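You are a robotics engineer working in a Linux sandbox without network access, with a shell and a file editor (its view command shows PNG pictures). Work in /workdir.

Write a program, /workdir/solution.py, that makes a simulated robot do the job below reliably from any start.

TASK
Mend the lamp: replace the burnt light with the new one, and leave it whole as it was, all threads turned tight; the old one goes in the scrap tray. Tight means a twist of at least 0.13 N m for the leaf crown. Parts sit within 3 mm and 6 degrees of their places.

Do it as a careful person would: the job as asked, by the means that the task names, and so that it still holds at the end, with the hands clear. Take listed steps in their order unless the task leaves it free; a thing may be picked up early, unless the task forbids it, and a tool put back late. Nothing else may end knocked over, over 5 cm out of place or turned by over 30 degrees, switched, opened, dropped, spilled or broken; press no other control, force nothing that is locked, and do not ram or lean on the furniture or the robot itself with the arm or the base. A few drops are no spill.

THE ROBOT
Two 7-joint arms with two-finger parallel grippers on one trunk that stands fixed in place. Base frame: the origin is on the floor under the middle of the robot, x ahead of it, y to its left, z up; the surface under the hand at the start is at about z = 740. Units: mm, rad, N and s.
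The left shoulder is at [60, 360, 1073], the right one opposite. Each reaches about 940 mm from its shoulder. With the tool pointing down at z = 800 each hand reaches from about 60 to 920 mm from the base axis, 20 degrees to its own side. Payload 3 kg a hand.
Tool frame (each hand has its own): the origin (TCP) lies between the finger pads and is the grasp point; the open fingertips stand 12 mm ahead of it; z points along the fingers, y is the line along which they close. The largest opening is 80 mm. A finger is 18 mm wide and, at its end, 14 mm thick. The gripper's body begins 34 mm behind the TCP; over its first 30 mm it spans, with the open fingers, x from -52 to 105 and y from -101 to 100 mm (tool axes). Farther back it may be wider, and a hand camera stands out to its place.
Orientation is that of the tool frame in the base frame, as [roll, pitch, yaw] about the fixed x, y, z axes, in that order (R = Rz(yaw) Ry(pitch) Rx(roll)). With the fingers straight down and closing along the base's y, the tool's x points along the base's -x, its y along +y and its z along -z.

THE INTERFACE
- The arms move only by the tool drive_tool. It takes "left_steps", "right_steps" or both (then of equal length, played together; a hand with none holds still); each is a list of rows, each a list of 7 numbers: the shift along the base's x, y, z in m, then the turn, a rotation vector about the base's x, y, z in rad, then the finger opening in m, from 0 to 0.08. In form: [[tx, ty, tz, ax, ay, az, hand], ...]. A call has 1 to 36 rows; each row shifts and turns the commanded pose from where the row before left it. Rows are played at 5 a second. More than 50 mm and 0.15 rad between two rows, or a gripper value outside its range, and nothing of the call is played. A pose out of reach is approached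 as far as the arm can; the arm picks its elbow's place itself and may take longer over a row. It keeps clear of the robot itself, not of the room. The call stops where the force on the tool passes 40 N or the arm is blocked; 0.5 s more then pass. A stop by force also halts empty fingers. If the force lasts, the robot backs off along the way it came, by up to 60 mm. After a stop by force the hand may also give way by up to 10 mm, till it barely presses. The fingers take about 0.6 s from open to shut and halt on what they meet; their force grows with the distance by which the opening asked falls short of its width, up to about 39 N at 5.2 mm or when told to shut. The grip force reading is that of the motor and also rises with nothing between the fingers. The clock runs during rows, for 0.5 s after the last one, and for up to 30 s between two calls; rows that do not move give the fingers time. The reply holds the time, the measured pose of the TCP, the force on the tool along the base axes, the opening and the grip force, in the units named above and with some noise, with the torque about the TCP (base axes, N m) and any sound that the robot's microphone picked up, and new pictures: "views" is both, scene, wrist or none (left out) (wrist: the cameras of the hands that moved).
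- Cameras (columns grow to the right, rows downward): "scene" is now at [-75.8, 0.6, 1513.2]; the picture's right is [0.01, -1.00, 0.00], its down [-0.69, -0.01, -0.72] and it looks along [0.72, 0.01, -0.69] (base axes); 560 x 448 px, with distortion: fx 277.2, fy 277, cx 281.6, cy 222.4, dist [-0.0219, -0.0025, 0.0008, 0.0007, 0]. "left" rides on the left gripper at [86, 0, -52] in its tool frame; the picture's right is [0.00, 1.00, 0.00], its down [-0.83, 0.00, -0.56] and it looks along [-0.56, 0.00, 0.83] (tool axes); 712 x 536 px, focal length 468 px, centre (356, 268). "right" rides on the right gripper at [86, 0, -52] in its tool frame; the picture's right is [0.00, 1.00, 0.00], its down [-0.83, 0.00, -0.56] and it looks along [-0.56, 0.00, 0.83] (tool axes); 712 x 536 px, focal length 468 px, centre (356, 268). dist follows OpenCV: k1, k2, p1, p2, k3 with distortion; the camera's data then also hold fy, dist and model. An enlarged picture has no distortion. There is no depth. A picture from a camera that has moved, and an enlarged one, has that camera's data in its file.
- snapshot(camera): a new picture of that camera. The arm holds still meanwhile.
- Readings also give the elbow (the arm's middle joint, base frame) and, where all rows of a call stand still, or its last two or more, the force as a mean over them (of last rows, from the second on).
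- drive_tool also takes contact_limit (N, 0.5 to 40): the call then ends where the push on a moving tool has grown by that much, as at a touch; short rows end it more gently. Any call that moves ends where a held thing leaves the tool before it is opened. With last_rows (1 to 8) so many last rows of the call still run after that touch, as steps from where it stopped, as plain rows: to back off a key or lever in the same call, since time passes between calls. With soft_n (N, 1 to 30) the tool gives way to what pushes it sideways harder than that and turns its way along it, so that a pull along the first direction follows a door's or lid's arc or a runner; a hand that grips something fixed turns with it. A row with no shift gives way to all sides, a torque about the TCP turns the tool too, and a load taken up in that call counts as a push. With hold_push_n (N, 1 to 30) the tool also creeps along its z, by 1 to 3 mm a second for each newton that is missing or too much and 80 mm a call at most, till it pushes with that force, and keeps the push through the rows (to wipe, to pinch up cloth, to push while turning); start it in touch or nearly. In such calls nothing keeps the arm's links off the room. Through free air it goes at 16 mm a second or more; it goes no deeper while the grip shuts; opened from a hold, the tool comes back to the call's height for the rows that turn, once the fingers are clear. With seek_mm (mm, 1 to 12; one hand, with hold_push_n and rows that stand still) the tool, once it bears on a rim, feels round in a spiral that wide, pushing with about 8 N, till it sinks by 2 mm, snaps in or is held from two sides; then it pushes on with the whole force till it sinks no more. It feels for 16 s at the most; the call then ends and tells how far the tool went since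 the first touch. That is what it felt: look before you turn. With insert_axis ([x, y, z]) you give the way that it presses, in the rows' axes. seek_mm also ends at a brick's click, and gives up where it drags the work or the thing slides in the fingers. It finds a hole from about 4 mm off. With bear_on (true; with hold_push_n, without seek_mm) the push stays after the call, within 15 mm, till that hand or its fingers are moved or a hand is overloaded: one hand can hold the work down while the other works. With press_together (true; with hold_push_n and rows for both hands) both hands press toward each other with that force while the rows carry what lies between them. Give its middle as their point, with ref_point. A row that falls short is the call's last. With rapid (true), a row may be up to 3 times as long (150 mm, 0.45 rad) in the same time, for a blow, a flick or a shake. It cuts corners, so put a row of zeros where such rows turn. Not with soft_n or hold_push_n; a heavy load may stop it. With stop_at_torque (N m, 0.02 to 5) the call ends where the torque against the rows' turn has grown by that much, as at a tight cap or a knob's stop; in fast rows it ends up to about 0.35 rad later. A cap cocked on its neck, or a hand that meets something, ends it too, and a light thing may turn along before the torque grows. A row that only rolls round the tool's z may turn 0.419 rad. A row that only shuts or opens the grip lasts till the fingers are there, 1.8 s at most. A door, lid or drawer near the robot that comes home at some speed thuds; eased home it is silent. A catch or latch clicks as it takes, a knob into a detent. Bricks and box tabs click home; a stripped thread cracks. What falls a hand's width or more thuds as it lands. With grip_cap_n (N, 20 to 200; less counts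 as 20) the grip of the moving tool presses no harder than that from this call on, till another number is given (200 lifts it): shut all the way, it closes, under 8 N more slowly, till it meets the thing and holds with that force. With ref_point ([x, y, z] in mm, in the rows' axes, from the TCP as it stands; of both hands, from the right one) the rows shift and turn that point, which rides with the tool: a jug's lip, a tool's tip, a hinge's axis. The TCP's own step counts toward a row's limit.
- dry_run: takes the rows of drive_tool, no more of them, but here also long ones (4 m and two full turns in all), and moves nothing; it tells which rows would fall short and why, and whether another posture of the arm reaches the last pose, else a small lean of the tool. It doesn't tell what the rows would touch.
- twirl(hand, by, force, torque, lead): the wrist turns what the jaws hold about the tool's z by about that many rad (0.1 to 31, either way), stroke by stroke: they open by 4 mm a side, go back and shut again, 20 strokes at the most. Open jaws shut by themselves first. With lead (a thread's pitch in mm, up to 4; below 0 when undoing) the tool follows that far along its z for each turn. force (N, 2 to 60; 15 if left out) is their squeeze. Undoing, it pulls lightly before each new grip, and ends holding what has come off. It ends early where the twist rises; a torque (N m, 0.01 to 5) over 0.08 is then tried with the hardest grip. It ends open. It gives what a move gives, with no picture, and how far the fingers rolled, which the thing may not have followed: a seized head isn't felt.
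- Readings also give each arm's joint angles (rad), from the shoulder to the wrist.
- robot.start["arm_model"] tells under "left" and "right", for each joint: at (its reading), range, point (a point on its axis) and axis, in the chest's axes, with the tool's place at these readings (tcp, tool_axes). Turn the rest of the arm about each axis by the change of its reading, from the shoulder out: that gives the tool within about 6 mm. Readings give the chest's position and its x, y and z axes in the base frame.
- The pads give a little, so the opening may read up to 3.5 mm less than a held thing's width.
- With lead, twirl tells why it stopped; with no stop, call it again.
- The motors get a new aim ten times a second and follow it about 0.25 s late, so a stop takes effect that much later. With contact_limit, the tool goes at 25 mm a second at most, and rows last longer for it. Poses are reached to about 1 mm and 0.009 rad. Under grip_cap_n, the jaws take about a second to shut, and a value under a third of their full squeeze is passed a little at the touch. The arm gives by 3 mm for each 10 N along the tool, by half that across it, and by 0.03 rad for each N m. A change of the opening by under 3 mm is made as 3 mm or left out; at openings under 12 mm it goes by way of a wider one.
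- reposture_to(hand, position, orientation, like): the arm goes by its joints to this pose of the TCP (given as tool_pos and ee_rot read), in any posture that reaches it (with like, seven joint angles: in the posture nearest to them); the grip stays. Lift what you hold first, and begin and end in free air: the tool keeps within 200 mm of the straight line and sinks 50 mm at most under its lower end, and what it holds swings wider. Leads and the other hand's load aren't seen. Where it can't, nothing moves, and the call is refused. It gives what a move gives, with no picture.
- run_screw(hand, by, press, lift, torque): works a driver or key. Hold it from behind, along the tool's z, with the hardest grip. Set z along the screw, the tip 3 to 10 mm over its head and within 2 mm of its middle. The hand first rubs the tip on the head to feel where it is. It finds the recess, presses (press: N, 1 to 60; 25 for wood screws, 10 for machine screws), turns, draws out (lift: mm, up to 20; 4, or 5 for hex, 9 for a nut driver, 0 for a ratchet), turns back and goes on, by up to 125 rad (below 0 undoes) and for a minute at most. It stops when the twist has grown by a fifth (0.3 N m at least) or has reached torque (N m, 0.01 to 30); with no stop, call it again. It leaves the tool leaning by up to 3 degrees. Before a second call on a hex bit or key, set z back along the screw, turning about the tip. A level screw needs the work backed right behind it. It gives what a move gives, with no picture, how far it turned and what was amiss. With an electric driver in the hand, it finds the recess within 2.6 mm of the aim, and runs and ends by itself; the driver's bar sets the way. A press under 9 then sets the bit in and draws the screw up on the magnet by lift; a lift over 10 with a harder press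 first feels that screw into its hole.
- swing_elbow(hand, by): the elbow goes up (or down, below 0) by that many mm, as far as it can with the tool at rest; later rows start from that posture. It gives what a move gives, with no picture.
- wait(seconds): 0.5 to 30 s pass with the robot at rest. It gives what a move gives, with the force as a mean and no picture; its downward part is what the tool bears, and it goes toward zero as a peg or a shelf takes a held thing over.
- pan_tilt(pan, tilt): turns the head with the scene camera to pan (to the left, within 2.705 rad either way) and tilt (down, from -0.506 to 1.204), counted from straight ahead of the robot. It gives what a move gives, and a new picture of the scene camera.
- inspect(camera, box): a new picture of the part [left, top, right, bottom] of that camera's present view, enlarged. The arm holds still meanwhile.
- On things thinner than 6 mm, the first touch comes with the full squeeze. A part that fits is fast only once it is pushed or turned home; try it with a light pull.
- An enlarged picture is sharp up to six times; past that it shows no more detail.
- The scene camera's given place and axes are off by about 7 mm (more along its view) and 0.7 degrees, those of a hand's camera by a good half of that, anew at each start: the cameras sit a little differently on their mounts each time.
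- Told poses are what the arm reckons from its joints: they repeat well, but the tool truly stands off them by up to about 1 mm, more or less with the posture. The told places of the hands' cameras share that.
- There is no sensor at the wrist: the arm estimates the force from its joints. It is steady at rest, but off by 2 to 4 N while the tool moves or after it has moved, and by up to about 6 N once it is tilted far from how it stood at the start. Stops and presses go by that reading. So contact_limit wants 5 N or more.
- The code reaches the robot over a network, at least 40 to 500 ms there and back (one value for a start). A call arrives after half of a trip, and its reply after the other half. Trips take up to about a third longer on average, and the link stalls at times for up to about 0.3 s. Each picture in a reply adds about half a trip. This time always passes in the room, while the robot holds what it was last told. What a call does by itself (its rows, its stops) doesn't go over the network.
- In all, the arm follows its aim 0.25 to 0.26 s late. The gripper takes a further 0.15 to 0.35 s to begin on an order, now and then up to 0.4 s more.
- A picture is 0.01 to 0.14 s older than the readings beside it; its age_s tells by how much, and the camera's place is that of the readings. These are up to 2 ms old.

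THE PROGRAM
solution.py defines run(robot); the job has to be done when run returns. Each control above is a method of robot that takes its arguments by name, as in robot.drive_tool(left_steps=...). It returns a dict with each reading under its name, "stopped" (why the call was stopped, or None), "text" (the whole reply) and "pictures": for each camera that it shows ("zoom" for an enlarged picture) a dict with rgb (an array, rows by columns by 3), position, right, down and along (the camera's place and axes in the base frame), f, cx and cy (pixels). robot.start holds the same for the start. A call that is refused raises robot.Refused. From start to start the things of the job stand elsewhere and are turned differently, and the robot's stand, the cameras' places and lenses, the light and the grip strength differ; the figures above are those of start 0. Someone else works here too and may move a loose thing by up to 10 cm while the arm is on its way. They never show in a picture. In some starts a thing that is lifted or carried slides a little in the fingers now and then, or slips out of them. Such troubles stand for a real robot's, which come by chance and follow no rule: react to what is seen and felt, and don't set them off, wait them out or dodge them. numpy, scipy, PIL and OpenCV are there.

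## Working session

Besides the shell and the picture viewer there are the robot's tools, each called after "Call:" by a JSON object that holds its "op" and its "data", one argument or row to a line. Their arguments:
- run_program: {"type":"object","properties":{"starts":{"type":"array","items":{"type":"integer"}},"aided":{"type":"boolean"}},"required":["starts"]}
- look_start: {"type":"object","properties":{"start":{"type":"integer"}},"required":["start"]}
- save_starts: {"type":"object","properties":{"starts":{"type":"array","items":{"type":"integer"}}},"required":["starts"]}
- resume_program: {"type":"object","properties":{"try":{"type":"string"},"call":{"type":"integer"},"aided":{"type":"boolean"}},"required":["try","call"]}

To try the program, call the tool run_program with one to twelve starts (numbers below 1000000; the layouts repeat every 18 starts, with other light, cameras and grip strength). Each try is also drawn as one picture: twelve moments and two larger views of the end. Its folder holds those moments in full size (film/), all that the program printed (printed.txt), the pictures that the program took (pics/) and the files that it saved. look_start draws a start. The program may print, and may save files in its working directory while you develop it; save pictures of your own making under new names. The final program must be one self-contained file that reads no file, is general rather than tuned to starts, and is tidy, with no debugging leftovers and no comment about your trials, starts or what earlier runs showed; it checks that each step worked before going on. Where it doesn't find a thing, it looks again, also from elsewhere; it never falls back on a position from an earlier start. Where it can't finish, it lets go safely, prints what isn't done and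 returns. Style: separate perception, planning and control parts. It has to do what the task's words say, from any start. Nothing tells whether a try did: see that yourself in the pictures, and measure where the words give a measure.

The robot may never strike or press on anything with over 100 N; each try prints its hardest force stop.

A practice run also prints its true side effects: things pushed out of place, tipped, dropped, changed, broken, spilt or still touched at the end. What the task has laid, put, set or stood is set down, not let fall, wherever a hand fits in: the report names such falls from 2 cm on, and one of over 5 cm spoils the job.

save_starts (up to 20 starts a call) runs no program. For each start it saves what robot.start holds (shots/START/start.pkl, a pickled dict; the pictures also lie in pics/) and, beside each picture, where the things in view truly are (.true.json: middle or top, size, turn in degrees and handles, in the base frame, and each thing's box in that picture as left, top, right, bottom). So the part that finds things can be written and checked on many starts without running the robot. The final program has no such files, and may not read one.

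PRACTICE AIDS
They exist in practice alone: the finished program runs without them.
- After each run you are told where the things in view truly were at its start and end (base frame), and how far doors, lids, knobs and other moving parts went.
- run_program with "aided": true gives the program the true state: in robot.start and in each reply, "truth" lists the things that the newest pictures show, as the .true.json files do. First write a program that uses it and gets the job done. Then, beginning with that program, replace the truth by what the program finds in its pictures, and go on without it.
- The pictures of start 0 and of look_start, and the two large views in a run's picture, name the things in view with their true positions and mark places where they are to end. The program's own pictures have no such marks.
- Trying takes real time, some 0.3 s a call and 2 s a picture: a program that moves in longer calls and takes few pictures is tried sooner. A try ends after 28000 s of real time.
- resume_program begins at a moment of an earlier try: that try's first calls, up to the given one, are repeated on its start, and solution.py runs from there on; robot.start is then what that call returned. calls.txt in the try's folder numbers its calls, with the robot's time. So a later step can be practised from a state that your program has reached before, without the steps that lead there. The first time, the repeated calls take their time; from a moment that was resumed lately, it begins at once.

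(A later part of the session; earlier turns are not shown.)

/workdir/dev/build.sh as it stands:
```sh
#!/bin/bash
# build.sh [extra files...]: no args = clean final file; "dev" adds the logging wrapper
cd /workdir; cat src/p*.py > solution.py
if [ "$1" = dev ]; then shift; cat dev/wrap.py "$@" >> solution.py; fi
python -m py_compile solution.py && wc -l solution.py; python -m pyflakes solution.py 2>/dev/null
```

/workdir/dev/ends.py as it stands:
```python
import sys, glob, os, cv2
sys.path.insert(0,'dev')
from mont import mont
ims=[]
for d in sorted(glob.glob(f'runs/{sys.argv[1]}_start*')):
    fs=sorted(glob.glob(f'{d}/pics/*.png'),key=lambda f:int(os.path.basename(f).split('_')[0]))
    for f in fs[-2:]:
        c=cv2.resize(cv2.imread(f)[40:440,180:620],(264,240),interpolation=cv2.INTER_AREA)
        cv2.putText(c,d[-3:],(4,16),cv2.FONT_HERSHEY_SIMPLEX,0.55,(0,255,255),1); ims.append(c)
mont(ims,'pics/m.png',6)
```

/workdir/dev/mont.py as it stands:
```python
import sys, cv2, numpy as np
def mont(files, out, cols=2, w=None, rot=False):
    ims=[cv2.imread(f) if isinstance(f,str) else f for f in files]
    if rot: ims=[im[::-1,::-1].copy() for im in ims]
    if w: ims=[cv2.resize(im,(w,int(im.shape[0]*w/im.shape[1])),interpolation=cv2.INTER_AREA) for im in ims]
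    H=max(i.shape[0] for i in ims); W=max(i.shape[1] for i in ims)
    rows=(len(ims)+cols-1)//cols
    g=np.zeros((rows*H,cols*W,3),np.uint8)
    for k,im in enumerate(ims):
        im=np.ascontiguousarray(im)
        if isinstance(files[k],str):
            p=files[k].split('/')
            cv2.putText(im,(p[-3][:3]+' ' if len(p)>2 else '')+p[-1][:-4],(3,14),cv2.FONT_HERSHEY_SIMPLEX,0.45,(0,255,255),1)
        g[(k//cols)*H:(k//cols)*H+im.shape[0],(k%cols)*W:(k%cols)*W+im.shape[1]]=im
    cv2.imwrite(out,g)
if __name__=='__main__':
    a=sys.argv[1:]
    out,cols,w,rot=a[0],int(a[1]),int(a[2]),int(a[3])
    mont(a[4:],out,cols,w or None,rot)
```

View /workdir/pics/m.png

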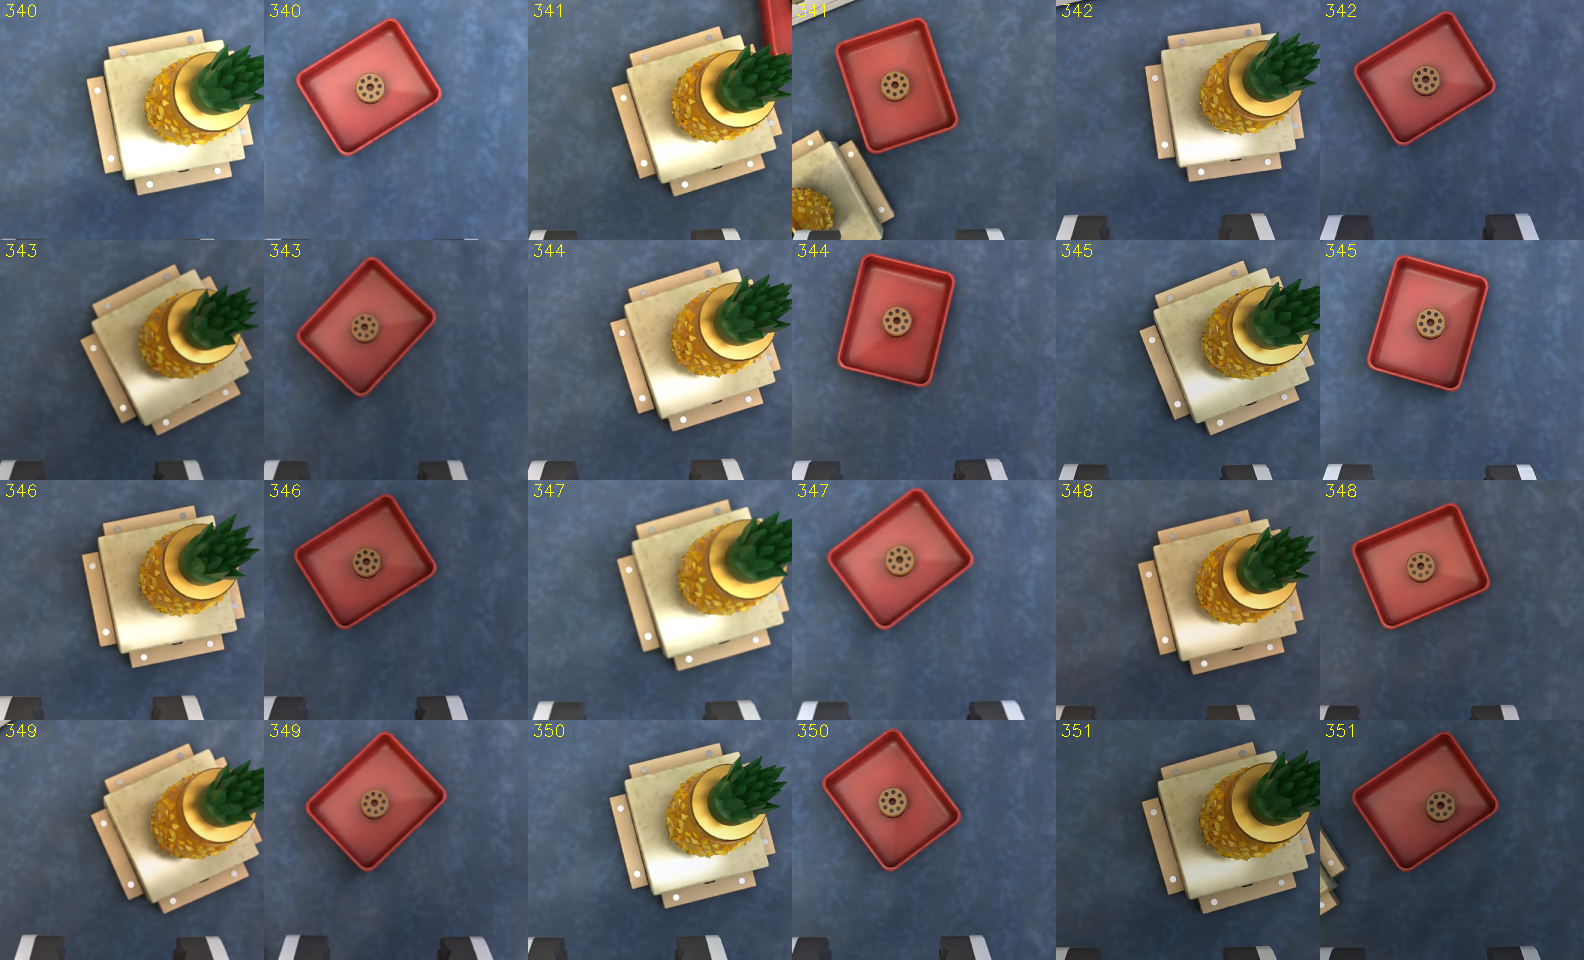

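Call:
{"op": "resume_program", "data": {
  "try": "056_start346",
  "call": 386,
  "aided": true
}}

```text
start 346: the program ran to its end; ended at 726 s after 16 calls; force stops 0; side effects: pine crown is still touched; picture: runs/057_start346/film.png
truly, at the start (base frame, mm): citrine shade middle [785.0, 160.0, 804.0], turned -90.0 degrees; brass collar middle [785.0, 160.0, 842.0], turned -90.0 degrees; new light middle [645.0, 48.0, 748.0], turned 108.0 degrees; leaf crown middle [785.0, 160.0, 871.0], turned -90.0 degrees; scrap tray top [775.0, -90.0, 744.0], turned -90.0 degrees; scrap tray middle [775.0, -90.0, 751.0], turned -90.0 degrees
truly, at the end (base frame, mm): citrine shade middle [786.0, 158.0, 804.0], turned -92.0 degrees; brass collar middle [785.0, 159.0, 842.0], turned -92.0 degrees; leaf crown middle [785.0, 160.0, 871.0], turned -163.0 degrees; burnt light middle [775.0, -91.0, 752.0], turned -26.0 degrees; scrap tray top [775.0, -90.0, 744.0], turned -90.0 degrees; marble lamp foot middle [785.0, 160.0, 800.0], turned -91.0 degrees; pineapple lamp leaflet middle [1052.0, 150.0, 873.0], turned -99.0 degrees; scrap tray middle [775.0, -90.0, 751.0], turned -90.0 degrees
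{'citrine shade': ([786.0, 158.0, 804.0], 0), 'brass collar': ([785.0, 159.0, 842.0], 0), 'new light': ([785.0, 160.0, 776.0], 0), 'leaf crown': ([785.0, 160.0, 871.0], 0), 'burnt light': ([775.0, -91.0, 752.0], 0)}
{'name': 'leaf crown', 'centre': [785.0, 160.0, 871.0], 'size': [28.0, 28.0, 45.0], 'yaw': -163.0, 'tilt': 0, 'foot_top_z': [849.0, 894.0]}
torque, crown angle: [(np.float64(0.0), [-163.0]), (np.float64(0.29), [-163.0]), (np.float64(0.25), [-163.0]), (np.float64(0.34), [-163.0])]
```

```bash
cd /workdir; dev/build.sh; cmp solution.py backup/solution_056.py && echo SAME; wc -l solution.py; python -c "import ast;ast.parse(open('solution.py').read())"; grep -n -i -E "open\(|truth|pickle|imwrite|debug|trial|start [0-9]" solution.py | head
```

```text
2113 solution.py
SAME
2113 solution.py
```

Call:
{"op": "run_program", "data": {
  "starts": [352,353,354,355,356,357,358,359,360,361,362,363]
}}

```text
start 352: the program ran to its end; ended at 629 s after 360 calls; force stops 0; side effects: none; picture: runs/058_start352/film.png
truly, at the start (base frame, mm): citrine shade middle [785.0, 160.0, 804.0], turned -90.0 degrees; brass collar middle [785.0, 160.0, 842.0], turned -90.0 degrees; new light middle [835.0, 42.0, 748.0], turned -44.0 degrees; leaf crown middle [785.0, 160.0, 871.0], turned -90.0 degrees; scrap tray top [676.0, -25.0, 744.0], turned -130.0 degrees; scrap tray middle [676.0, -25.0, 751.0], turned -130.0 degrees; marble lamp foot middle [785.0, 160.0, 800.0], turned -90.0 degrees
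truly, at the end (base frame, mm): citrine shade middle [785.0, 161.0, 804.0], turned -89.0 degrees; brass collar middle [785.0, 160.0, 842.0], turned -90.0 degrees; leaf crown middle [785.0, 160.0, 871.0], turned 17.0 degrees; burnt light middle [675.0, -24.0, 752.0], turned -26.0 degrees; scrap tray top [676.0, -25.0, 744.0], turned -130.0 degrees
done: the lamp is mended

start 353: the program ran to its end; ended at 821 s after 407 calls; force stops 0; side effects: none; picture: runs/058_start353/film.png
truly, at the start (base frame, mm): citrine shade middle [785.0, 10.0, 804.0], turned -90.0 degrees; brass collar middle [785.0, 10.0, 842.0], turned -90.0 degrees; new light middle [654.0, -220.0, 748.0], turned -146.0 degrees; leaf crown middle [785.0, 10.0, 871.0], turned -90.0 degrees; scrap tray top [807.0, -127.0, 744.0], turned -109.0 degrees; marble lamp foot middle [785.0, 10.0, 800.0], turned -90.0 degrees
truly, at the end (base frame, mm): citrine shade middle [785.0, 9.0, 804.0], turned -84.0 degrees; brass collar middle [785.0, 10.0, 842.0], turned -90.0 degrees; leaf crown middle [785.0, 10.0, 871.0], turned 16.0 degrees; burnt light middle [795.0, -122.0, 758.0], turned 57.0 degrees; scrap tray top [808.0, -128.0, 744.0], turned -109.0 degrees
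setback: the burnt light isn't where it was
setback: the citrine shade isn't where it was
done: the lamp is mended

start 354: the program ran to its end; ended at 702 s after 380 calls; force stops 0; side effects: none; picture: runs/058_start354/film.png
truly, at the start (base frame, mm): citrine shade middle [735.0, 60.0, 804.0], turned -90.0 degrees; brass collar middle [735.0, 60.0, 842.0], turned -90.0 degrees; new light middle [714.0, -68.0, 748.0], turned -120.0 degrees; leaf crown middle [735.0, 60.0, 871.0], turned -90.0 degrees; scrap tray top [669.0, -157.0, 744.0], turned -1.0 degrees; scrap tray middle [669.0, -157.0, 751.0], turned -1.0 degrees
truly, at the end (base frame, mm): citrine shade middle [736.0, 59.0, 804.0], turned -86.0 degrees; brass collar middle [735.0, 60.0, 842.0], turned -91.0 degrees; leaf crown middle [735.0, 60.0, 871.0], turned 21.0 degrees; burnt light middle [670.0, -156.0, 752.0], turned -27.0 degrees; scrap tray top [670.0, -158.0, 744.0], turned -1.0 degrees
setback: the citrine shade isn't where it was
done: the lamp is mended

start 355: the program ran to its end; ended at 706 s after 362 calls; force stops 0; side effects: none; picture: runs/058_start355/film.png
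truly, at the start (base frame, mm): citrine shade middle [635.0, 160.0, 804.0], turned -90.0 degrees; brass collar middle [635.0, 160.0, 842.0], turned -90.0 degrees; new light middle [687.0, 60.0, 748.0], turned 112.0 degrees; leaf crown middle [635.0, 160.0, 871.0], turned -90.0 degrees; scrap tray top [508.0, 22.0, 744.0], turned 142.0 degrees; scrap tray middle [508.0, 22.0, 751.0], turned 142.0 degrees; marble lamp foot middle [635.0, 160.0, 800.0], turned -90.0 degrees; pineapple lamp leaflet middle [907.0, 211.0, 873.0], turned -84.0 degrees
truly, at the end (base frame, mm): citrine shade middle [635.0, 160.0, 804.0], turned -90.0 degrees; brass collar middle [635.0, 160.0, 842.0], turned -90.0 degrees; leaf crown middle [635.0, 160.0, 871.0], turned 15.0 degrees; burnt light middle [508.0, 21.0, 752.0], turned 57.0 degrees; scrap tray top [508.0, 22.0, 744.0], turned 142.0 degrees
done: the lamp is mended

start 356: the program ran to its end; ended at 887 s after 505 calls; force stops 0; side effects: none; picture: runs/058_start356/film.png
truly, at the start (base frame, mm): citrine shade middle [785.0, 60.0, 804.0], turned -90.0 degrees; brass collar middle [785.0, 60.0, 842.0], turned -90.0 degrees; new light middle [659.0, -77.0, 748.0], turned 96.0 degrees; leaf crown middle [785.0, 60.0, 871.0], turned -90.0 degrees; scrap tray top [775.0, -190.0, 744.0], turned -90.0 degrees; scrap tray middle [775.0, -190.0, 751.0], turned -90.0 degrees; marble lamp foot middle [785.0, 60.0, 800.0], turned -90.0 degrees
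truly, at the end (base frame, mm): citrine shade middle [786.0, 60.0, 804.0], turned -95.0 degrees; brass collar middle [785.0, 60.0, 842.0], turned -93.0 degrees; leaf crown middle [785.0, 60.0, 871.0], turned 16.0 degrees; burnt light middle [776.0, -190.0, 752.0], turned 0.0 degrees; scrap tray top [775.0, -190.0, 744.0], turned -90.0 degrees
setback: the citrine shade slipped out of the hand
setback: the citrine shade took something along
setback: the brass collar slipped out of the hand
setback: the brass collar slipped out of the hand
setback: the brass collar isn't where it was
done: the lamp is mended

start 357: the program ran to its end; ended at 660 s after 358 calls; force stops 0; side effects: none; picture: runs/058_start357/film.png
truly, at the start (base frame, mm): citrine shade middle [785.0, 160.0, 804.0], turned -90.0 degrees; brass collar middle [785.0, 160.0, 842.0], turned -90.0 degrees; new light middle [656.0, 30.0, 748.0], turned 108.0 degrees; leaf crown middle [785.0, 160.0, 871.0], turned -90.0 degrees; scrap tray top [824.0, -50.0, 744.0], turned 124.0 degrees
truly, at the end (base frame, mm): citrine shade middle [785.0, 160.0, 804.0], turned -92.0 degrees; brass collar middle [785.0, 160.0, 842.0], turned -92.0 degrees; leaf crown middle [785.0, 160.0, 871.0], turned 20.0 degrees; burnt light middle [824.0, -49.0, 752.0], turned 18.0 degrees; scrap tray top [825.0, -51.0, 744.0], turned 124.0 degrees
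done: the lamp is mended

start 358: the program ran to its end; ended at 696 s after 377 calls; force stops 0; side effects: none; picture: runs/058_start358/film.png
truly, at the start (base frame, mm): citrine shade middle [785.0, 160.0, 804.0], turned -90.0 degrees; brass collar middle [785.0, 160.0, 842.0], turned -90.0 degrees; new light middle [664.0, 30.0, 748.0], turned -27.0 degrees; leaf crown middle [785.0, 160.0, 871.0], turned -90.0 degrees; scrap tray top [775.0, -90.0, 744.0], turned -90.0 degrees; scrap tray middle [775.0, -90.0, 751.0], turned -90.0 degrees; marble lamp foot middle [785.0, 160.0, 800.0], turned -90.0 degrees
truly, at the end (base frame, mm): citrine shade middle [785.0, 160.0, 804.0], turned -91.0 degrees; brass collar middle [785.0, 160.0, 842.0], turned -93.0 degrees; leaf crown middle [785.0, 160.0, 871.0], turned 18.0 degrees; burnt light middle [776.0, -91.0, 752.0], turned -26.0 degrees; scrap tray top [775.0, -90.0, 744.0], turned -90.0 degrees
done: the lamp is mended

start 359: the program ran to its end; ended at 671 s after 369 calls; force stops 0; side effects: none; picture: runs/058_start359/film.png
truly, at the start (base frame, mm): citrine shade middle [685.0, 110.0, 804.0], turned -90.0 degrees; brass collar middle [685.0, 110.0, 842.0], turned -90.0 degrees; new light middle [667.0, -126.0, 748.0], turned -78.0 degrees; leaf crown middle [685.0, 110.0, 871.0], turned -90.0 degrees; scrap tray top [750.0, -18.0, 744.0], turned -11.0 degrees; scrap tray middle [750.0, -18.0, 751.0], turned -11.0 degrees; marble lamp foot middle [685.0, 110.0, 800.0], turned -90.0 degrees
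truly, at the end (base frame, mm): citrine shade middle [685.0, 109.0, 804.0], turned -92.0 degrees; brass collar middle [685.0, 110.0, 842.0], turned -90.0 degrees; leaf crown middle [685.0, 110.0, 871.0], turned 15.0 degrees; burnt light middle [751.0, -17.0, 752.0], turned 57.0 degrees; scrap tray top [750.0, -18.0, 744.0], turned -11.0 degrees
setback: the new light isn't where it was
done: the lamp is mended

start 360: the program ran to its end; ended at 715 s after 358 calls; force stops 0; side effects: none; picture: runs/058_start360/film.png
truly, at the start (base frame, mm): citrine shade middle [735.0, 210.0, 804.0], turned -90.0 degrees; brass collar middle [735.0, 210.0, 842.0], turned -90.0 degrees; new light middle [622.0, 158.0, 748.0], turned 0.0 degrees; leaf crown middle [735.0, 210.0, 871.0], turned -90.0 degrees; scrap tray top [725.0, -40.0, 744.0], turned -90.0 degrees; scrap tray middle [725.0, -40.0, 751.0], turned -90.0 degrees
truly, at the end (base frame, mm): citrine shade middle [736.0, 210.0, 804.0], turned -91.0 degrees; brass collar middle [735.0, 210.0, 842.0], turned -91.0 degrees; leaf crown middle [735.0, 210.0, 871.0], turned 23.0 degrees; burnt light middle [726.0, -40.0, 752.0], turned -28.0 degrees; scrap tray top [725.0, -40.0, 744.0], turned -90.0 degrees
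done: the lamp is mended

start 361: the program ran to its end; ended at 596 s after 353 calls; force stops 0; side effects: none; picture: runs/058_start361/film.png
truly, at the start (base frame, mm): citrine shade middle [635.0, 10.0, 804.0], turned -90.0 degrees; brass collar middle [635.0, 10.0, 842.0], turned -90.0 degrees; new light middle [669.0, -133.0, 748.0], turned 95.0 degrees; leaf crown middle [635.0, 10.0, 871.0], turned -90.0 degrees; scrap tray top [625.0, -240.0, 744.0], turned -90.0 degrees; scrap tray middle [625.0, -240.0, 751.0], turned -90.0 degrees; marble lamp foot middle [635.0, 10.0, 800.0], turned -90.0 degrees
truly, at the end (base frame, mm): citrine shade middle [634.0, 10.0, 804.0], turned -90.0 degrees; brass collar middle [634.0, 9.0, 842.0], turned -89.0 degrees; leaf crown middle [635.0, 10.0, 871.0], turned 22.0 degrees; burnt light middle [625.0, -241.0, 752.0], turned -82.0 degrees; scrap tray top [625.0, -241.0, 744.0], turned -90.0 degrees
done: the lamp is mended

start 362: the program ran to its end; ended at 680 s after 360 calls; force stops 0; side effects: none; picture: runs/058_start362/film.png
truly, at the start (base frame, mm): citrine shade middle [685.0, 110.0, 804.0], turned -90.0 degrees; brass collar middle [685.0, 110.0, 842.0], turned -90.0 degrees; new light middle [752.0, -86.0, 748.0], turned 58.0 degrees; leaf crown middle [685.0, 110.0, 871.0], turned -90.0 degrees; scrap tray top [644.0, -128.0, 744.0], turned 126.0 degrees; scrap tray middle [644.0, -128.0, 751.0], turned 126.0 degrees; marble lamp foot middle [685.0, 110.0, 800.0], turned -90.0 degrees
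truly, at the end (base frame, mm): citrine shade middle [685.0, 111.0, 804.0], turned -92.0 degrees; brass collar middle [685.0, 111.0, 842.0], turned -95.0 degrees; leaf crown middle [685.0, 110.0, 871.0], turned 16.0 degrees; burnt light middle [644.0, -126.0, 752.0], turned 47.0 degrees; scrap tray top [644.0, -128.0, 744.0], turned 126.0 degrees
done: the lamp is mended

start 363: the program ran to its end; ended at 780 s after 428 calls; force stops 0; side effects: none; picture: runs/058_start363/film.png
truly, at the start (base frame, mm): citrine shade middle [785.0, 10.0, 804.0], turned -90.0 degrees; brass collar middle [785.0, 10.0, 842.0], turned -90.0 degrees; new light middle [649.0, -52.0, 748.0], turned 151.0 degrees; leaf crown middle [785.0, 10.0, 871.0], turned -90.0 degrees; scrap tray top [761.0, -230.0, 744.0], turned -56.0 degrees; scrap tray middle [761.0, -230.0, 751.0], turned -56.0 degrees
truly, at the end (base frame, mm): citrine shade middle [784.0, 9.0, 804.0], turned -91.0 degrees; brass collar middle [785.0, 10.0, 842.0], turned -89.0 degrees; leaf crown middle [785.0, 10.0, 871.0], turned 21.0 degrees; burnt light middle [763.0, -231.0, 752.0], turned -30.0 degrees; scrap tray top [761.0, -230.0, 744.0], turned -56.0 degrees
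setback: the frosted diffuser isn't where it was
done: the lamp is mended
```

```bash
cd /workdir && python dev/ends.py 058; ls runs/058_start353 runs/058_start353/film; ls runs/058_start353/pics | grep png | wc -l; cat runs/058_start353/printed.txt; cat runs/058_start353/calls.txt | cut -c1-170 | sed -n 130,290p
```

```text
runs/058_start353:
calls.txt
film
film.png
pics
printed.txt
solution.py

runs/058_start353/film:
00_0s.png
01_36s.png
02_60s.png
03_97s.png
04_140s.png
05_181s.png
06_254s.png
07_321s.png
08_460s.png
09_636s.png
10_721s.png
11_821s.png
70
setback: the burnt light isn't where it was
setback: the citrine shade isn't where it was
done: the lamp is mended
130 220.1 s drive_tool
131 220.4 s snapshot
132 221.7 s drive_tool
133 224.9 s drive_tool
134 226.8 s drive_tool
135 227.2 s snapshot
136 230.0 s drive_tool
137 235.0 s drive_tool
138 235.3 s snapshot
139 237.3 s dry_run
140 240.1 s drive_tool
141 240.4 s snapshot
142 241.9 s dry_run
143 243.2 s drive_tool
144 245.9 s drive_tool
145 247.4 s drive_tool
146 248.4 s drive_tool
147 249.8 s drive_tool
148 252.0 s drive_tool
149 252.3 s snapshot
150 254.3 s drive_tool
151 254.7 s dry_run
152 257.5 s drive_tool
153 257.8 s snapshot
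154 259.2 s drive_tool
155 262.4 s drive_tool
156 264.3 s drive_tool
157 264.6 s snapshot
158 266.8 s drive_tool
159 271.9 s drive_tool
160 272.2 s snapshot
161 273.4 s dry_run
162 276.2 s drive_tool
163 276.5 s snapshot
164 277.6 s dry_run
165 278.9 s drive_tool
166 281.6 s drive_tool
167 283.1 s drive_tool
168 284.1 s drive_tool
169 285.5 s drive_tool
170 287.7 s drive_tool
171 288.0 s snapshot
172 289.7 s drive_tool
173 290.2 s dry_run
174 298.2 s drive_tool
175 301.8 s drive_tool
176 302.1 s snapshot
177 303.4 s drive_tool
178 308.3 s drive_tool
179 309.5 s drive_tool
180 310.7 s drive_tool
181 312.6 s drive_tool
182 313.0 s dry_run
183 321.0 s drive_tool
184 322.0 s drive_tool
185 324.3 s drive_tool
186 326.0 s drive_tool
187 329.8 s drive_tool
188 331.2 s drive_tool
189 332.6 s drive_tool
190 334.0 s drive_tool
191 335.4 s drive_tool
192 337.6 s drive_tool
193 339.0 s drive_tool
194 340.2 s drive_tool
195 341.4 s drive_tool
196 342.6 s drive_tool
197 343.9 s drive_tool
198 345.1 s drive_tool
199 347.3 s drive_tool
200 347.7 s dry_run
201 354.7 s drive_tool
202 356.5 s drive_tool
203 361.1 s drive_tool
204 361.4 s snapshot
205 362.7 s dry_run
206 370.7 s drive_tool
207 375.9 s drive_tool
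208 376.2 s snapshot
209 377.6 s dry_run
210 385.4 s drive_tool
211 389.0 s drive_tool
212 390.3 s drive_tool
213 391.3 s drive_tool
214 392.7 s drive_tool
215 394.9 s drive_tool
216 395.2 s snapshot
217 397.0 s drive_tool
218 401.8 s drive_tool
219 402.2 s dry_run
220 409.2 s drive_tool
221 409.5 s snapshot
222 411.5 s dry_run
223 413.5 s drive_tool
224 413.8 s snapshot
225 414.4 s dry_run
226 416.6 s drive_tool
227 416.9 s snapshot
228 421.3 s dry_run
229 423.1 s drive_tool
230 423.5 s snapshot
231 426.0 s drive_tool
232 426.4 s dry_run
233 428.6 s drive_tool
234 428.9 s snapshot
235 430.2 s drive_tool
236 433.0 s drive_tool
237 434.9 s drive_tool
238 435.3 s snapshot
239 438.2 s drive_tool
240 438.6 s dry_run
241 441.7 s drive_tool
242 443.5 s drive_tool
243 443.8 s snapshot
244 446.1 s drive_tool
245 448.8 s drive_tool
246 450.3 s drive_tool
247 450.6 s snapshot
248 452.3 s drive_tool
249 453.3 s drive_tool
250 459.9 s drive_tool
251 461.4 s drive_tool
252 462.8 s drive_tool
253 464.3 s drive_tool
254 465.7 s drive_tool
255 467.1 s drive_tool
256 468.5 s drive_tool
257 470.0 s drive_tool
258 471.5 s drive_tool
259 472.9 s drive_tool
260 478.9 s drive_tool
261 479.2 s dry_run
262 481.0 s drive_tool
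263 481.3 s snapshot
264 483.2 s drive_tool
265 483.5 s dry_run
266 485.7 s drive_tool
267 486.0 s snapshot
268 487.4 s drive_tool
269 490.2 s drive_tool
270 492.1 s drive_tool
271 492.4 s snapshot
272 495.2 s drive_tool
273 495.7 s dry_run
274 498.7 s drive_tool
275 500.5 s drive_tool
276 500.8 s snapshot
277 503.1 s drive_tool
278 511.1 s drive_tool
279 512.6 s drive_tool
280 513.6 s drive_tool
281 515.1 s drive_tool
282 519.5 s drive_tool
283 519.9 s dry_run
284 521.6 s drive_tool
285 522.0 s snapshot
286 524.6 s drive_tool
287 524.9 s dry_run
288 527.1 s drive_tool
289 527.4 s snapshot
290 529.2 s drive_tool
```

View /workdir/runs/058_start353/film.png

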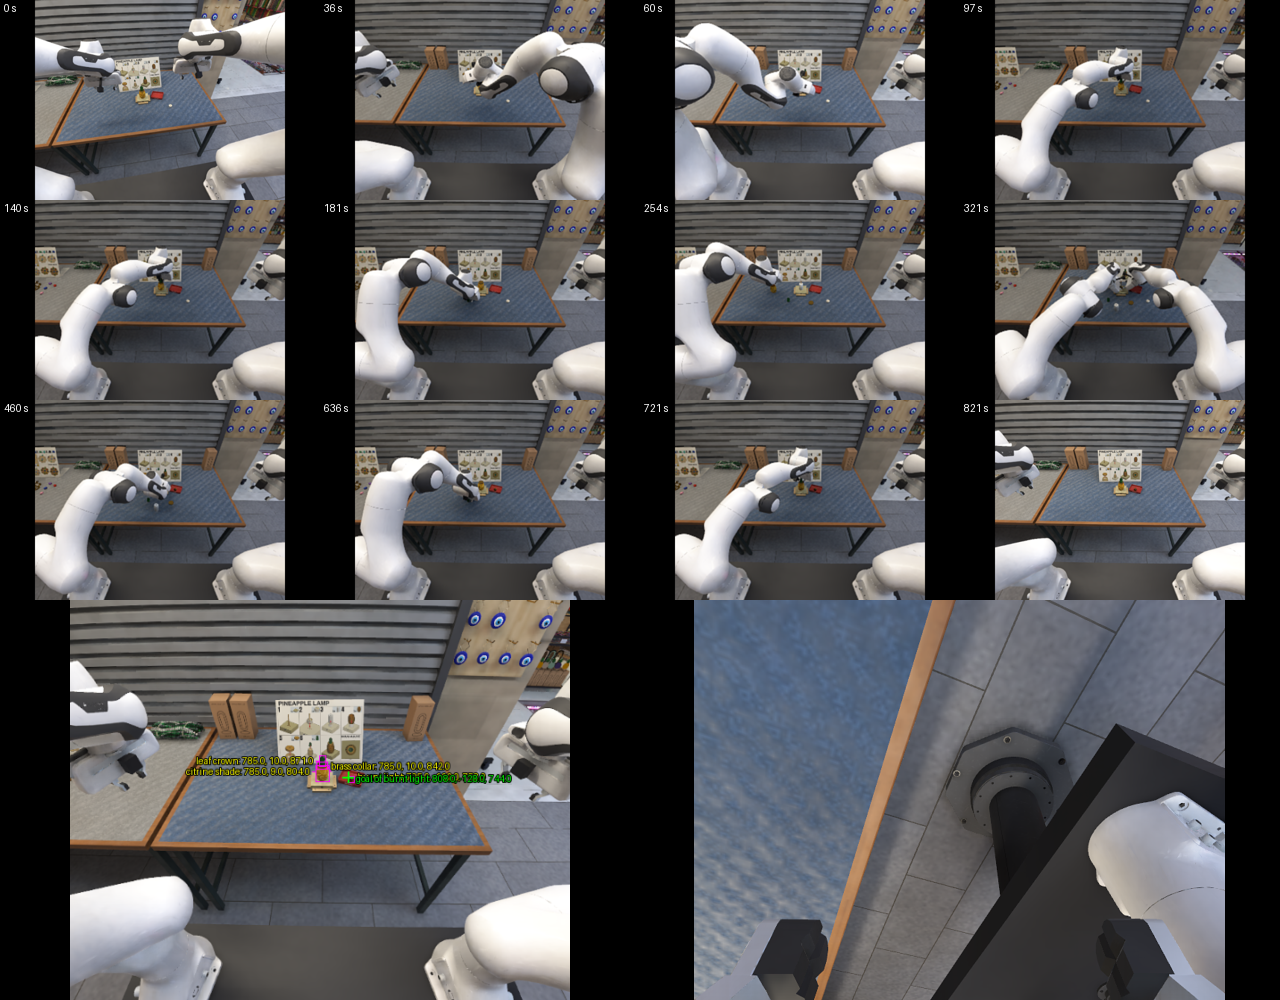

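```bash
cd /workdir && ls runs/058_start353/pics | grep png | tr '\n' ' '; cat dev/mont.py; grep -n "def " src/p7*.py; sed -n 395,410p runs/058_start353/calls.txt
```

```text
000_left.png 000_right.png 000_scene.png 006_scene.png 009_right.png 013_right.png 017_right.png 020_right.png 024_right.png 031_left.png 035_left.png 038_left.png 042_left.png 046_left.png 049_left.png 053_left.png 057_left.png 062_left.png 116_left.png 121_left.png 130_left.png 134_left.png 139_left.png 142_left.png 146_left.png 155_left.png 159_left.png 164_left.png 167_left.png 171_left.png 179_left.png 184_left.png 188_left.png 192_left.png 195_left.png 204_left.png 209_left.png 241_left.png 245_left.png 254_left.png 260_left.png 263_left.png 266_left.png 269_left.png 273_left.png 278_left.png 283_left.png 287_left.png 304_left.png 309_left.png 313_left.png 318_left.png 328_left.png 332_left.png 337_left.png 341_left.png 344_left.png 348_left.png 352_left.png 358_left.png 367_left.png 371_left.png 376_left.png 381_left.png 390_left.png 394_left.png 399_left.png 406_left.png 453_left.png 456_left.png import sys, cv2, numpy as np
def mont(files, out, cols=2, w=None, rot=False):
    ims=[cv2.imread(f) if isinstance(f,str) else f for f in files]
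    if rot: ims=[im[::-1,::-1].copy() for im in ims]
    if w: ims=[cv2.resize(im,(w,int(im.shape[0]*w/im.shape[1])),interpolation=cv2.INTER_AREA) for im in ims]
    H=max(i.shape[0] for i in ims); W=max(i.shape[1] for i in ims)
    rows=(len(ims)+cols-1)//cols
    g=np.zeros((rows*H,cols*W,3),np.uint8)
    for k,im in enumerate(ims):
        im=np.ascontiguousarray(im)
        if isinstance(files[k],str):
            p=files[k].split('/')
            cv2.putText(im,(p[-3][:3]+' ' if len(p)>2 else '')+p[-1][:-4],(3,14),cv2.FONT_HERSHEY_SIMPLEX,0.45,(0,255,255),1)
        g[(k//cols)*H:(k//cols)*H+im.shape[0],(k%cols)*W:(k%cols)*W+im.shape[1]]=im
    cv2.imwrite(out,g)
if __name__=='__main__':
    a=sys.argv[1:]
    out,cols,w,rot=a[0],int(a[1]),int(a[2]),int(a[3])
    mont(a[4:],out,cols,w or None,rot)
6:    def __init__(self, robot):
14:    def steps(self):
23:    def insist(self, step, tries=12):
39:    def recover(self):
53:    def withdraw(self):
64:    def other(self, arm):
67:    def nearest_arms(self, place):
70:    def way_to(self, arm, goal, *onward):
77:    def travel(self, arm, goal):
79:        def go():
92:    def untwist(self, arm):
102:    def go_home(self, arm):
106:    def engage(self, arm):
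112:    def calibrate(self, arm, place):
122:    def look(self, arm):
127:    def look_in_hand(self, arm, resting=False):
135:    def views_of(self, place, height, slants=((0, 0),)):
152:    def look_at_lamp(self, part):
158:    def seek(self, part, place):
172:    def locate(self, part):
180:    def locate_tray(self):
189:    def scene_views(self):
197:    def close_in(self, arm, part, grip):
214:    def confirm(self, part, views):
223:    def grasp(self, arm, part):
233:    def best_grip(self, part, arms):
240:    def can_take(self, part):
243:    def needs_retaking(self, part):
247:    def pick(self, part, arms):
275:    def sweep(self, part):
289:    def unscrew(self):
303:    def pull_light(self):
332:    def lift(self, arm):
342:    def unthread(self, arm):
367:    def carry(self, arm, spots):
373:    def placement(self, arm, spots):
377:    def set_down(self, arm, spots):
388:    def release(self, arm):
395:    def let_go(self, arm):
401:    def park(self, arm, *takers):
409:    def fetch(self, part):
419:    def hover_over_rod(self, azimuth):
430:    def thread(self, part):
457:    def check_seat(self, part):
467:    def survey(self):
486:    def take_off(self, part):
493:    def scrap(self):
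510:    def fit_light(self):
520:    def put_on(self, part):
526:    def screw_on(self):
554:def run(robot):
395 785.0 s drive_tool
396 797.7 s twirl
397 798.7 s drive_tool
398 801.5 s drive_tool
399 801.9 s dry_run
400 809.9 s drive_tool
401 811.0 s drive_tool
402 811.3 s snapshot
403 812.1 s dry_run
404 814.2 s drive_tool
405 814.6 s snapshot
406 815.8 s dry_run
407 820.8 s drive_tool
```

View /workdir/pics/m.png

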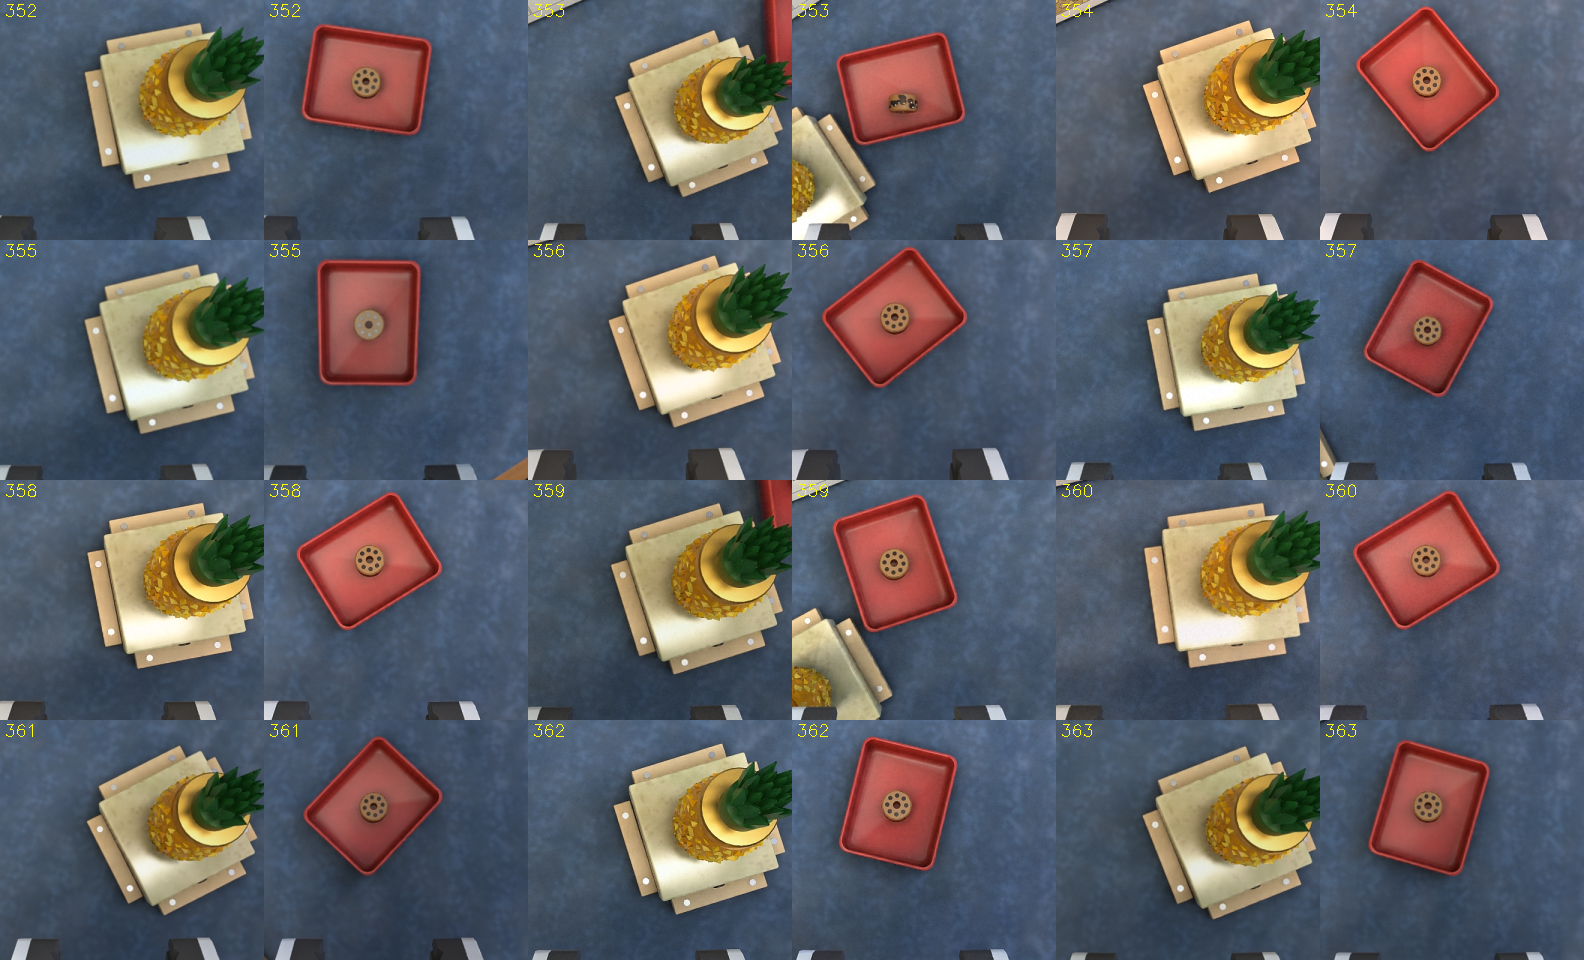

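```bash
cd /workdir && P=runs/058_start353/pics; python dev/mont.py pics/m.png 3 520 0 $P/209_left.png $P/241_left.png $P/245_left.png $P/254_left.png $P/260_left.png $P/263_left.png $P/266_left.png $P/269_left.png $P/456_left.png; sed -n 300,408p src/p7*.py; sed -n 490,512p src/p7*.py
```

```text
            arm.screw(world.rod, -STROKE)
        raise Setback("the leaf crown doesn't come off")

    def pull_light(self):
        """Pull the burnt light out of its seat while the other hand holds the foot down."""
        worker, helper = self.worker, self.helper
        pairs = itertools.cycle(pull_postures(worker.reach, helper.reach, self.world))
        pull, _ = first(itertools.islice(pairs, next(self.pulls), None), "the hands don't both get at the lamp")
        self.close_in(worker, BURNT_LIGHT, pull)
        self.grasp(worker, BURNT_LIGHT)
        try:
            presses = press_postures(helper.reach, pull, self.world)
            ways = (self.way_to(helper, backed_off(press), moved(press, 8 * UP)) for _, press in presses)
            helper.follow(first(ways, "the helping hand doesn't get at the foot"))
            if not helper.feel(helper.posture[2] - 16):
                raise Setback("the helping hand didn't meet the foot")
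            with suppress(Setback):     # the jolt of the light coming free may stop an arm
                helper.bear_down(HOLD_DOWN)
                worker.strain(1.5, HARDEST_PUSH, until="pop")
            if not (worker.tug() or self.link.last_heard("pop")):
                raise Setback("the burnt light didn't come out")
            self.fast.remove(BURNT_LIGHT)
        finally:
            if BURNT_LIGHT in self.fast and worker.load is not None:
                worker.move(pull, 3)
                self.release(worker)
            if helper.tool.place[2] < FOOT_TOP + 35:
                with suppress(Setback):
                    helper.rise_off()
                helper.move(backed_off(helper.posture))
            self.go_home(helper)

    def lift(self, arm):
        """Raise the held part clear of what it stands on or in."""
        self.engage(arm)
        part, world, pose = arm.load[0], self.world, arm.held_pose
        if not world.on_rod(pose):
            lowest = pose.outward(part.skin)[:, 2].min()
            arm.move(moved(arm.posture, max(TABLE_Z + 45 - lowest, 0) * UP), 8)
        elif pose.place[2] < ROD_TOP + 8:
            self.unthread(arm)

    def unthread(self, arm):
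        """Draw the held part off the rod. If something comes along, put both back, and try once more, better centred."""
        part, world = arm.load[0], self.world
        for _ in range(2):
            pose = arm.held_pose
            low, high = (threading(*arm.load, arm.posture[3], world.rod, z)
                         for z in (pose.place[2] + max(part.radius * np.sin(pose.tilt), 1), ROD_TOP + 13))
            arm.move(low, 3)
            stuck = arm.feel(high[2], 5, 1.5 * TOUCH)
            view = self.look_in_hand(arm)
            foot = None if stuck else sight_foot(world.foot, view)
            dragged = part is SHADE and world.seated(DIFFUSER) and not light_is_covered(world.rod, view)
            if foot is not None and not dragged:
                return
            arm.feel(low[2] - 1, 4)
            if foot is None:
                break
            world.foot = foot
        self.release(arm)
        arm.feel(CLEAR_Z, 5, 2 * TOUCH)
        for each in (DIFFUSER, SHADE) if dragged else (part,):
            world.put(each, self.look_at_lamp(each) or standing(world.rod.place, resting_height(each)))
        self.fast |= {part} & {BURNT_LIGHT, CROWN}
        raise Setback(f"the {part.name} took something along")

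    def carry(self, arm, spots):
        """Bring the held part over one of the spots; the view from there."""
        self.lift(arm)
        self.travel(arm, moved(self.placement(arm, spots), 40 * UP))
        return self.look_in_hand(arm)

    def placement(self, arm, spots):
        return first(placements(arm.reach, *arm.load, spots, self.world.cloud()),
                     f"there is no room to set the {arm.load[0].name} down")

    def set_down(self, arm, spots):
        """Lower the held part till it bears on a spot, let go and see that it stays."""
        part, posture = arm.load[0], self.placement(arm, spots)
        self.travel(arm, moved(posture, 14 * UP))
        if not arm.feel(posture[2] - 13) or arm.tool.place[2] > posture[2] + 10:
            self.world.shun(arm.held_pose.place)
            raise Setback(f"the {part.name} didn't come to rest where it should")
        self.release(arm)
        arm.move(hovering(arm.posture, self.world), 8)
        self.confirm(part, [self.look(arm)])

    def release(self, arm):
        part = arm.load[0]
        arm.ease()
        self.world.settle(part, arm.held_pose)
        arm.load = None
        arm.set_opening(opening_for(part))

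    def let_go(self, arm):
        """Set what an arm holds on whatever is under it."""
        if arm.load is not None:
            arm.feel(TABLE_Z + hand_depth(arm.posture[4]), 4)
            self.release(arm)

    def park(self, arm, *takers):
        """Set what an arm holds on the mat, in reach of the arms that are to take it."""
        if arm.load is not None:
            reaches = [taker.reach for taker in (arm, *takers)]
            spots = parking_spots(self.world, arm.load[0], reaches, arm.tool.place, self.reserved)
            self.carry(arm, spots)
            self.set_down(arm, spots)

            if np.sin(self.world.parts[part].tilt) < 0.5:
                return

    def scrap(self):
        """Have the burnt light lie in the tray, and see that it does."""
        world, arms = self.world, (self.worker, self.helper)
        if not world.in_tray(BURNT_LIGHT) or self.needs_retaking(BURNT_LIGHT):
            arm = self.pick(BURNT_LIGHT, arms)
            self.lift(arm)
            if next(placements(arm.reach, *arm.load, tray_spots(world.tray), world.cloud()), None) is None:
                self.park(arm, *arms)
                arm = self.pick(BURNT_LIGHT, self.nearest_arms(world.tray.place))
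            if fit_block(TRAY, [world.tray], 8, [self.carry(arm, tray_spots(world.tray))]) is None:
                self.locate_tray()
                self.carry(arm, tray_spots(world.tray))
            self.set_down(arm, tray_spots(world.tray))
        self.confirm(BURNT_LIGHT, self.locate_tray())
        if not world.in_tray(BURNT_LIGHT):
            raise Setback("the burnt light isn't in the tray")

    def fit_light(self):
        if not self.link.last_heard("snap"):
            self.thread(NEW_LIGHT)
```

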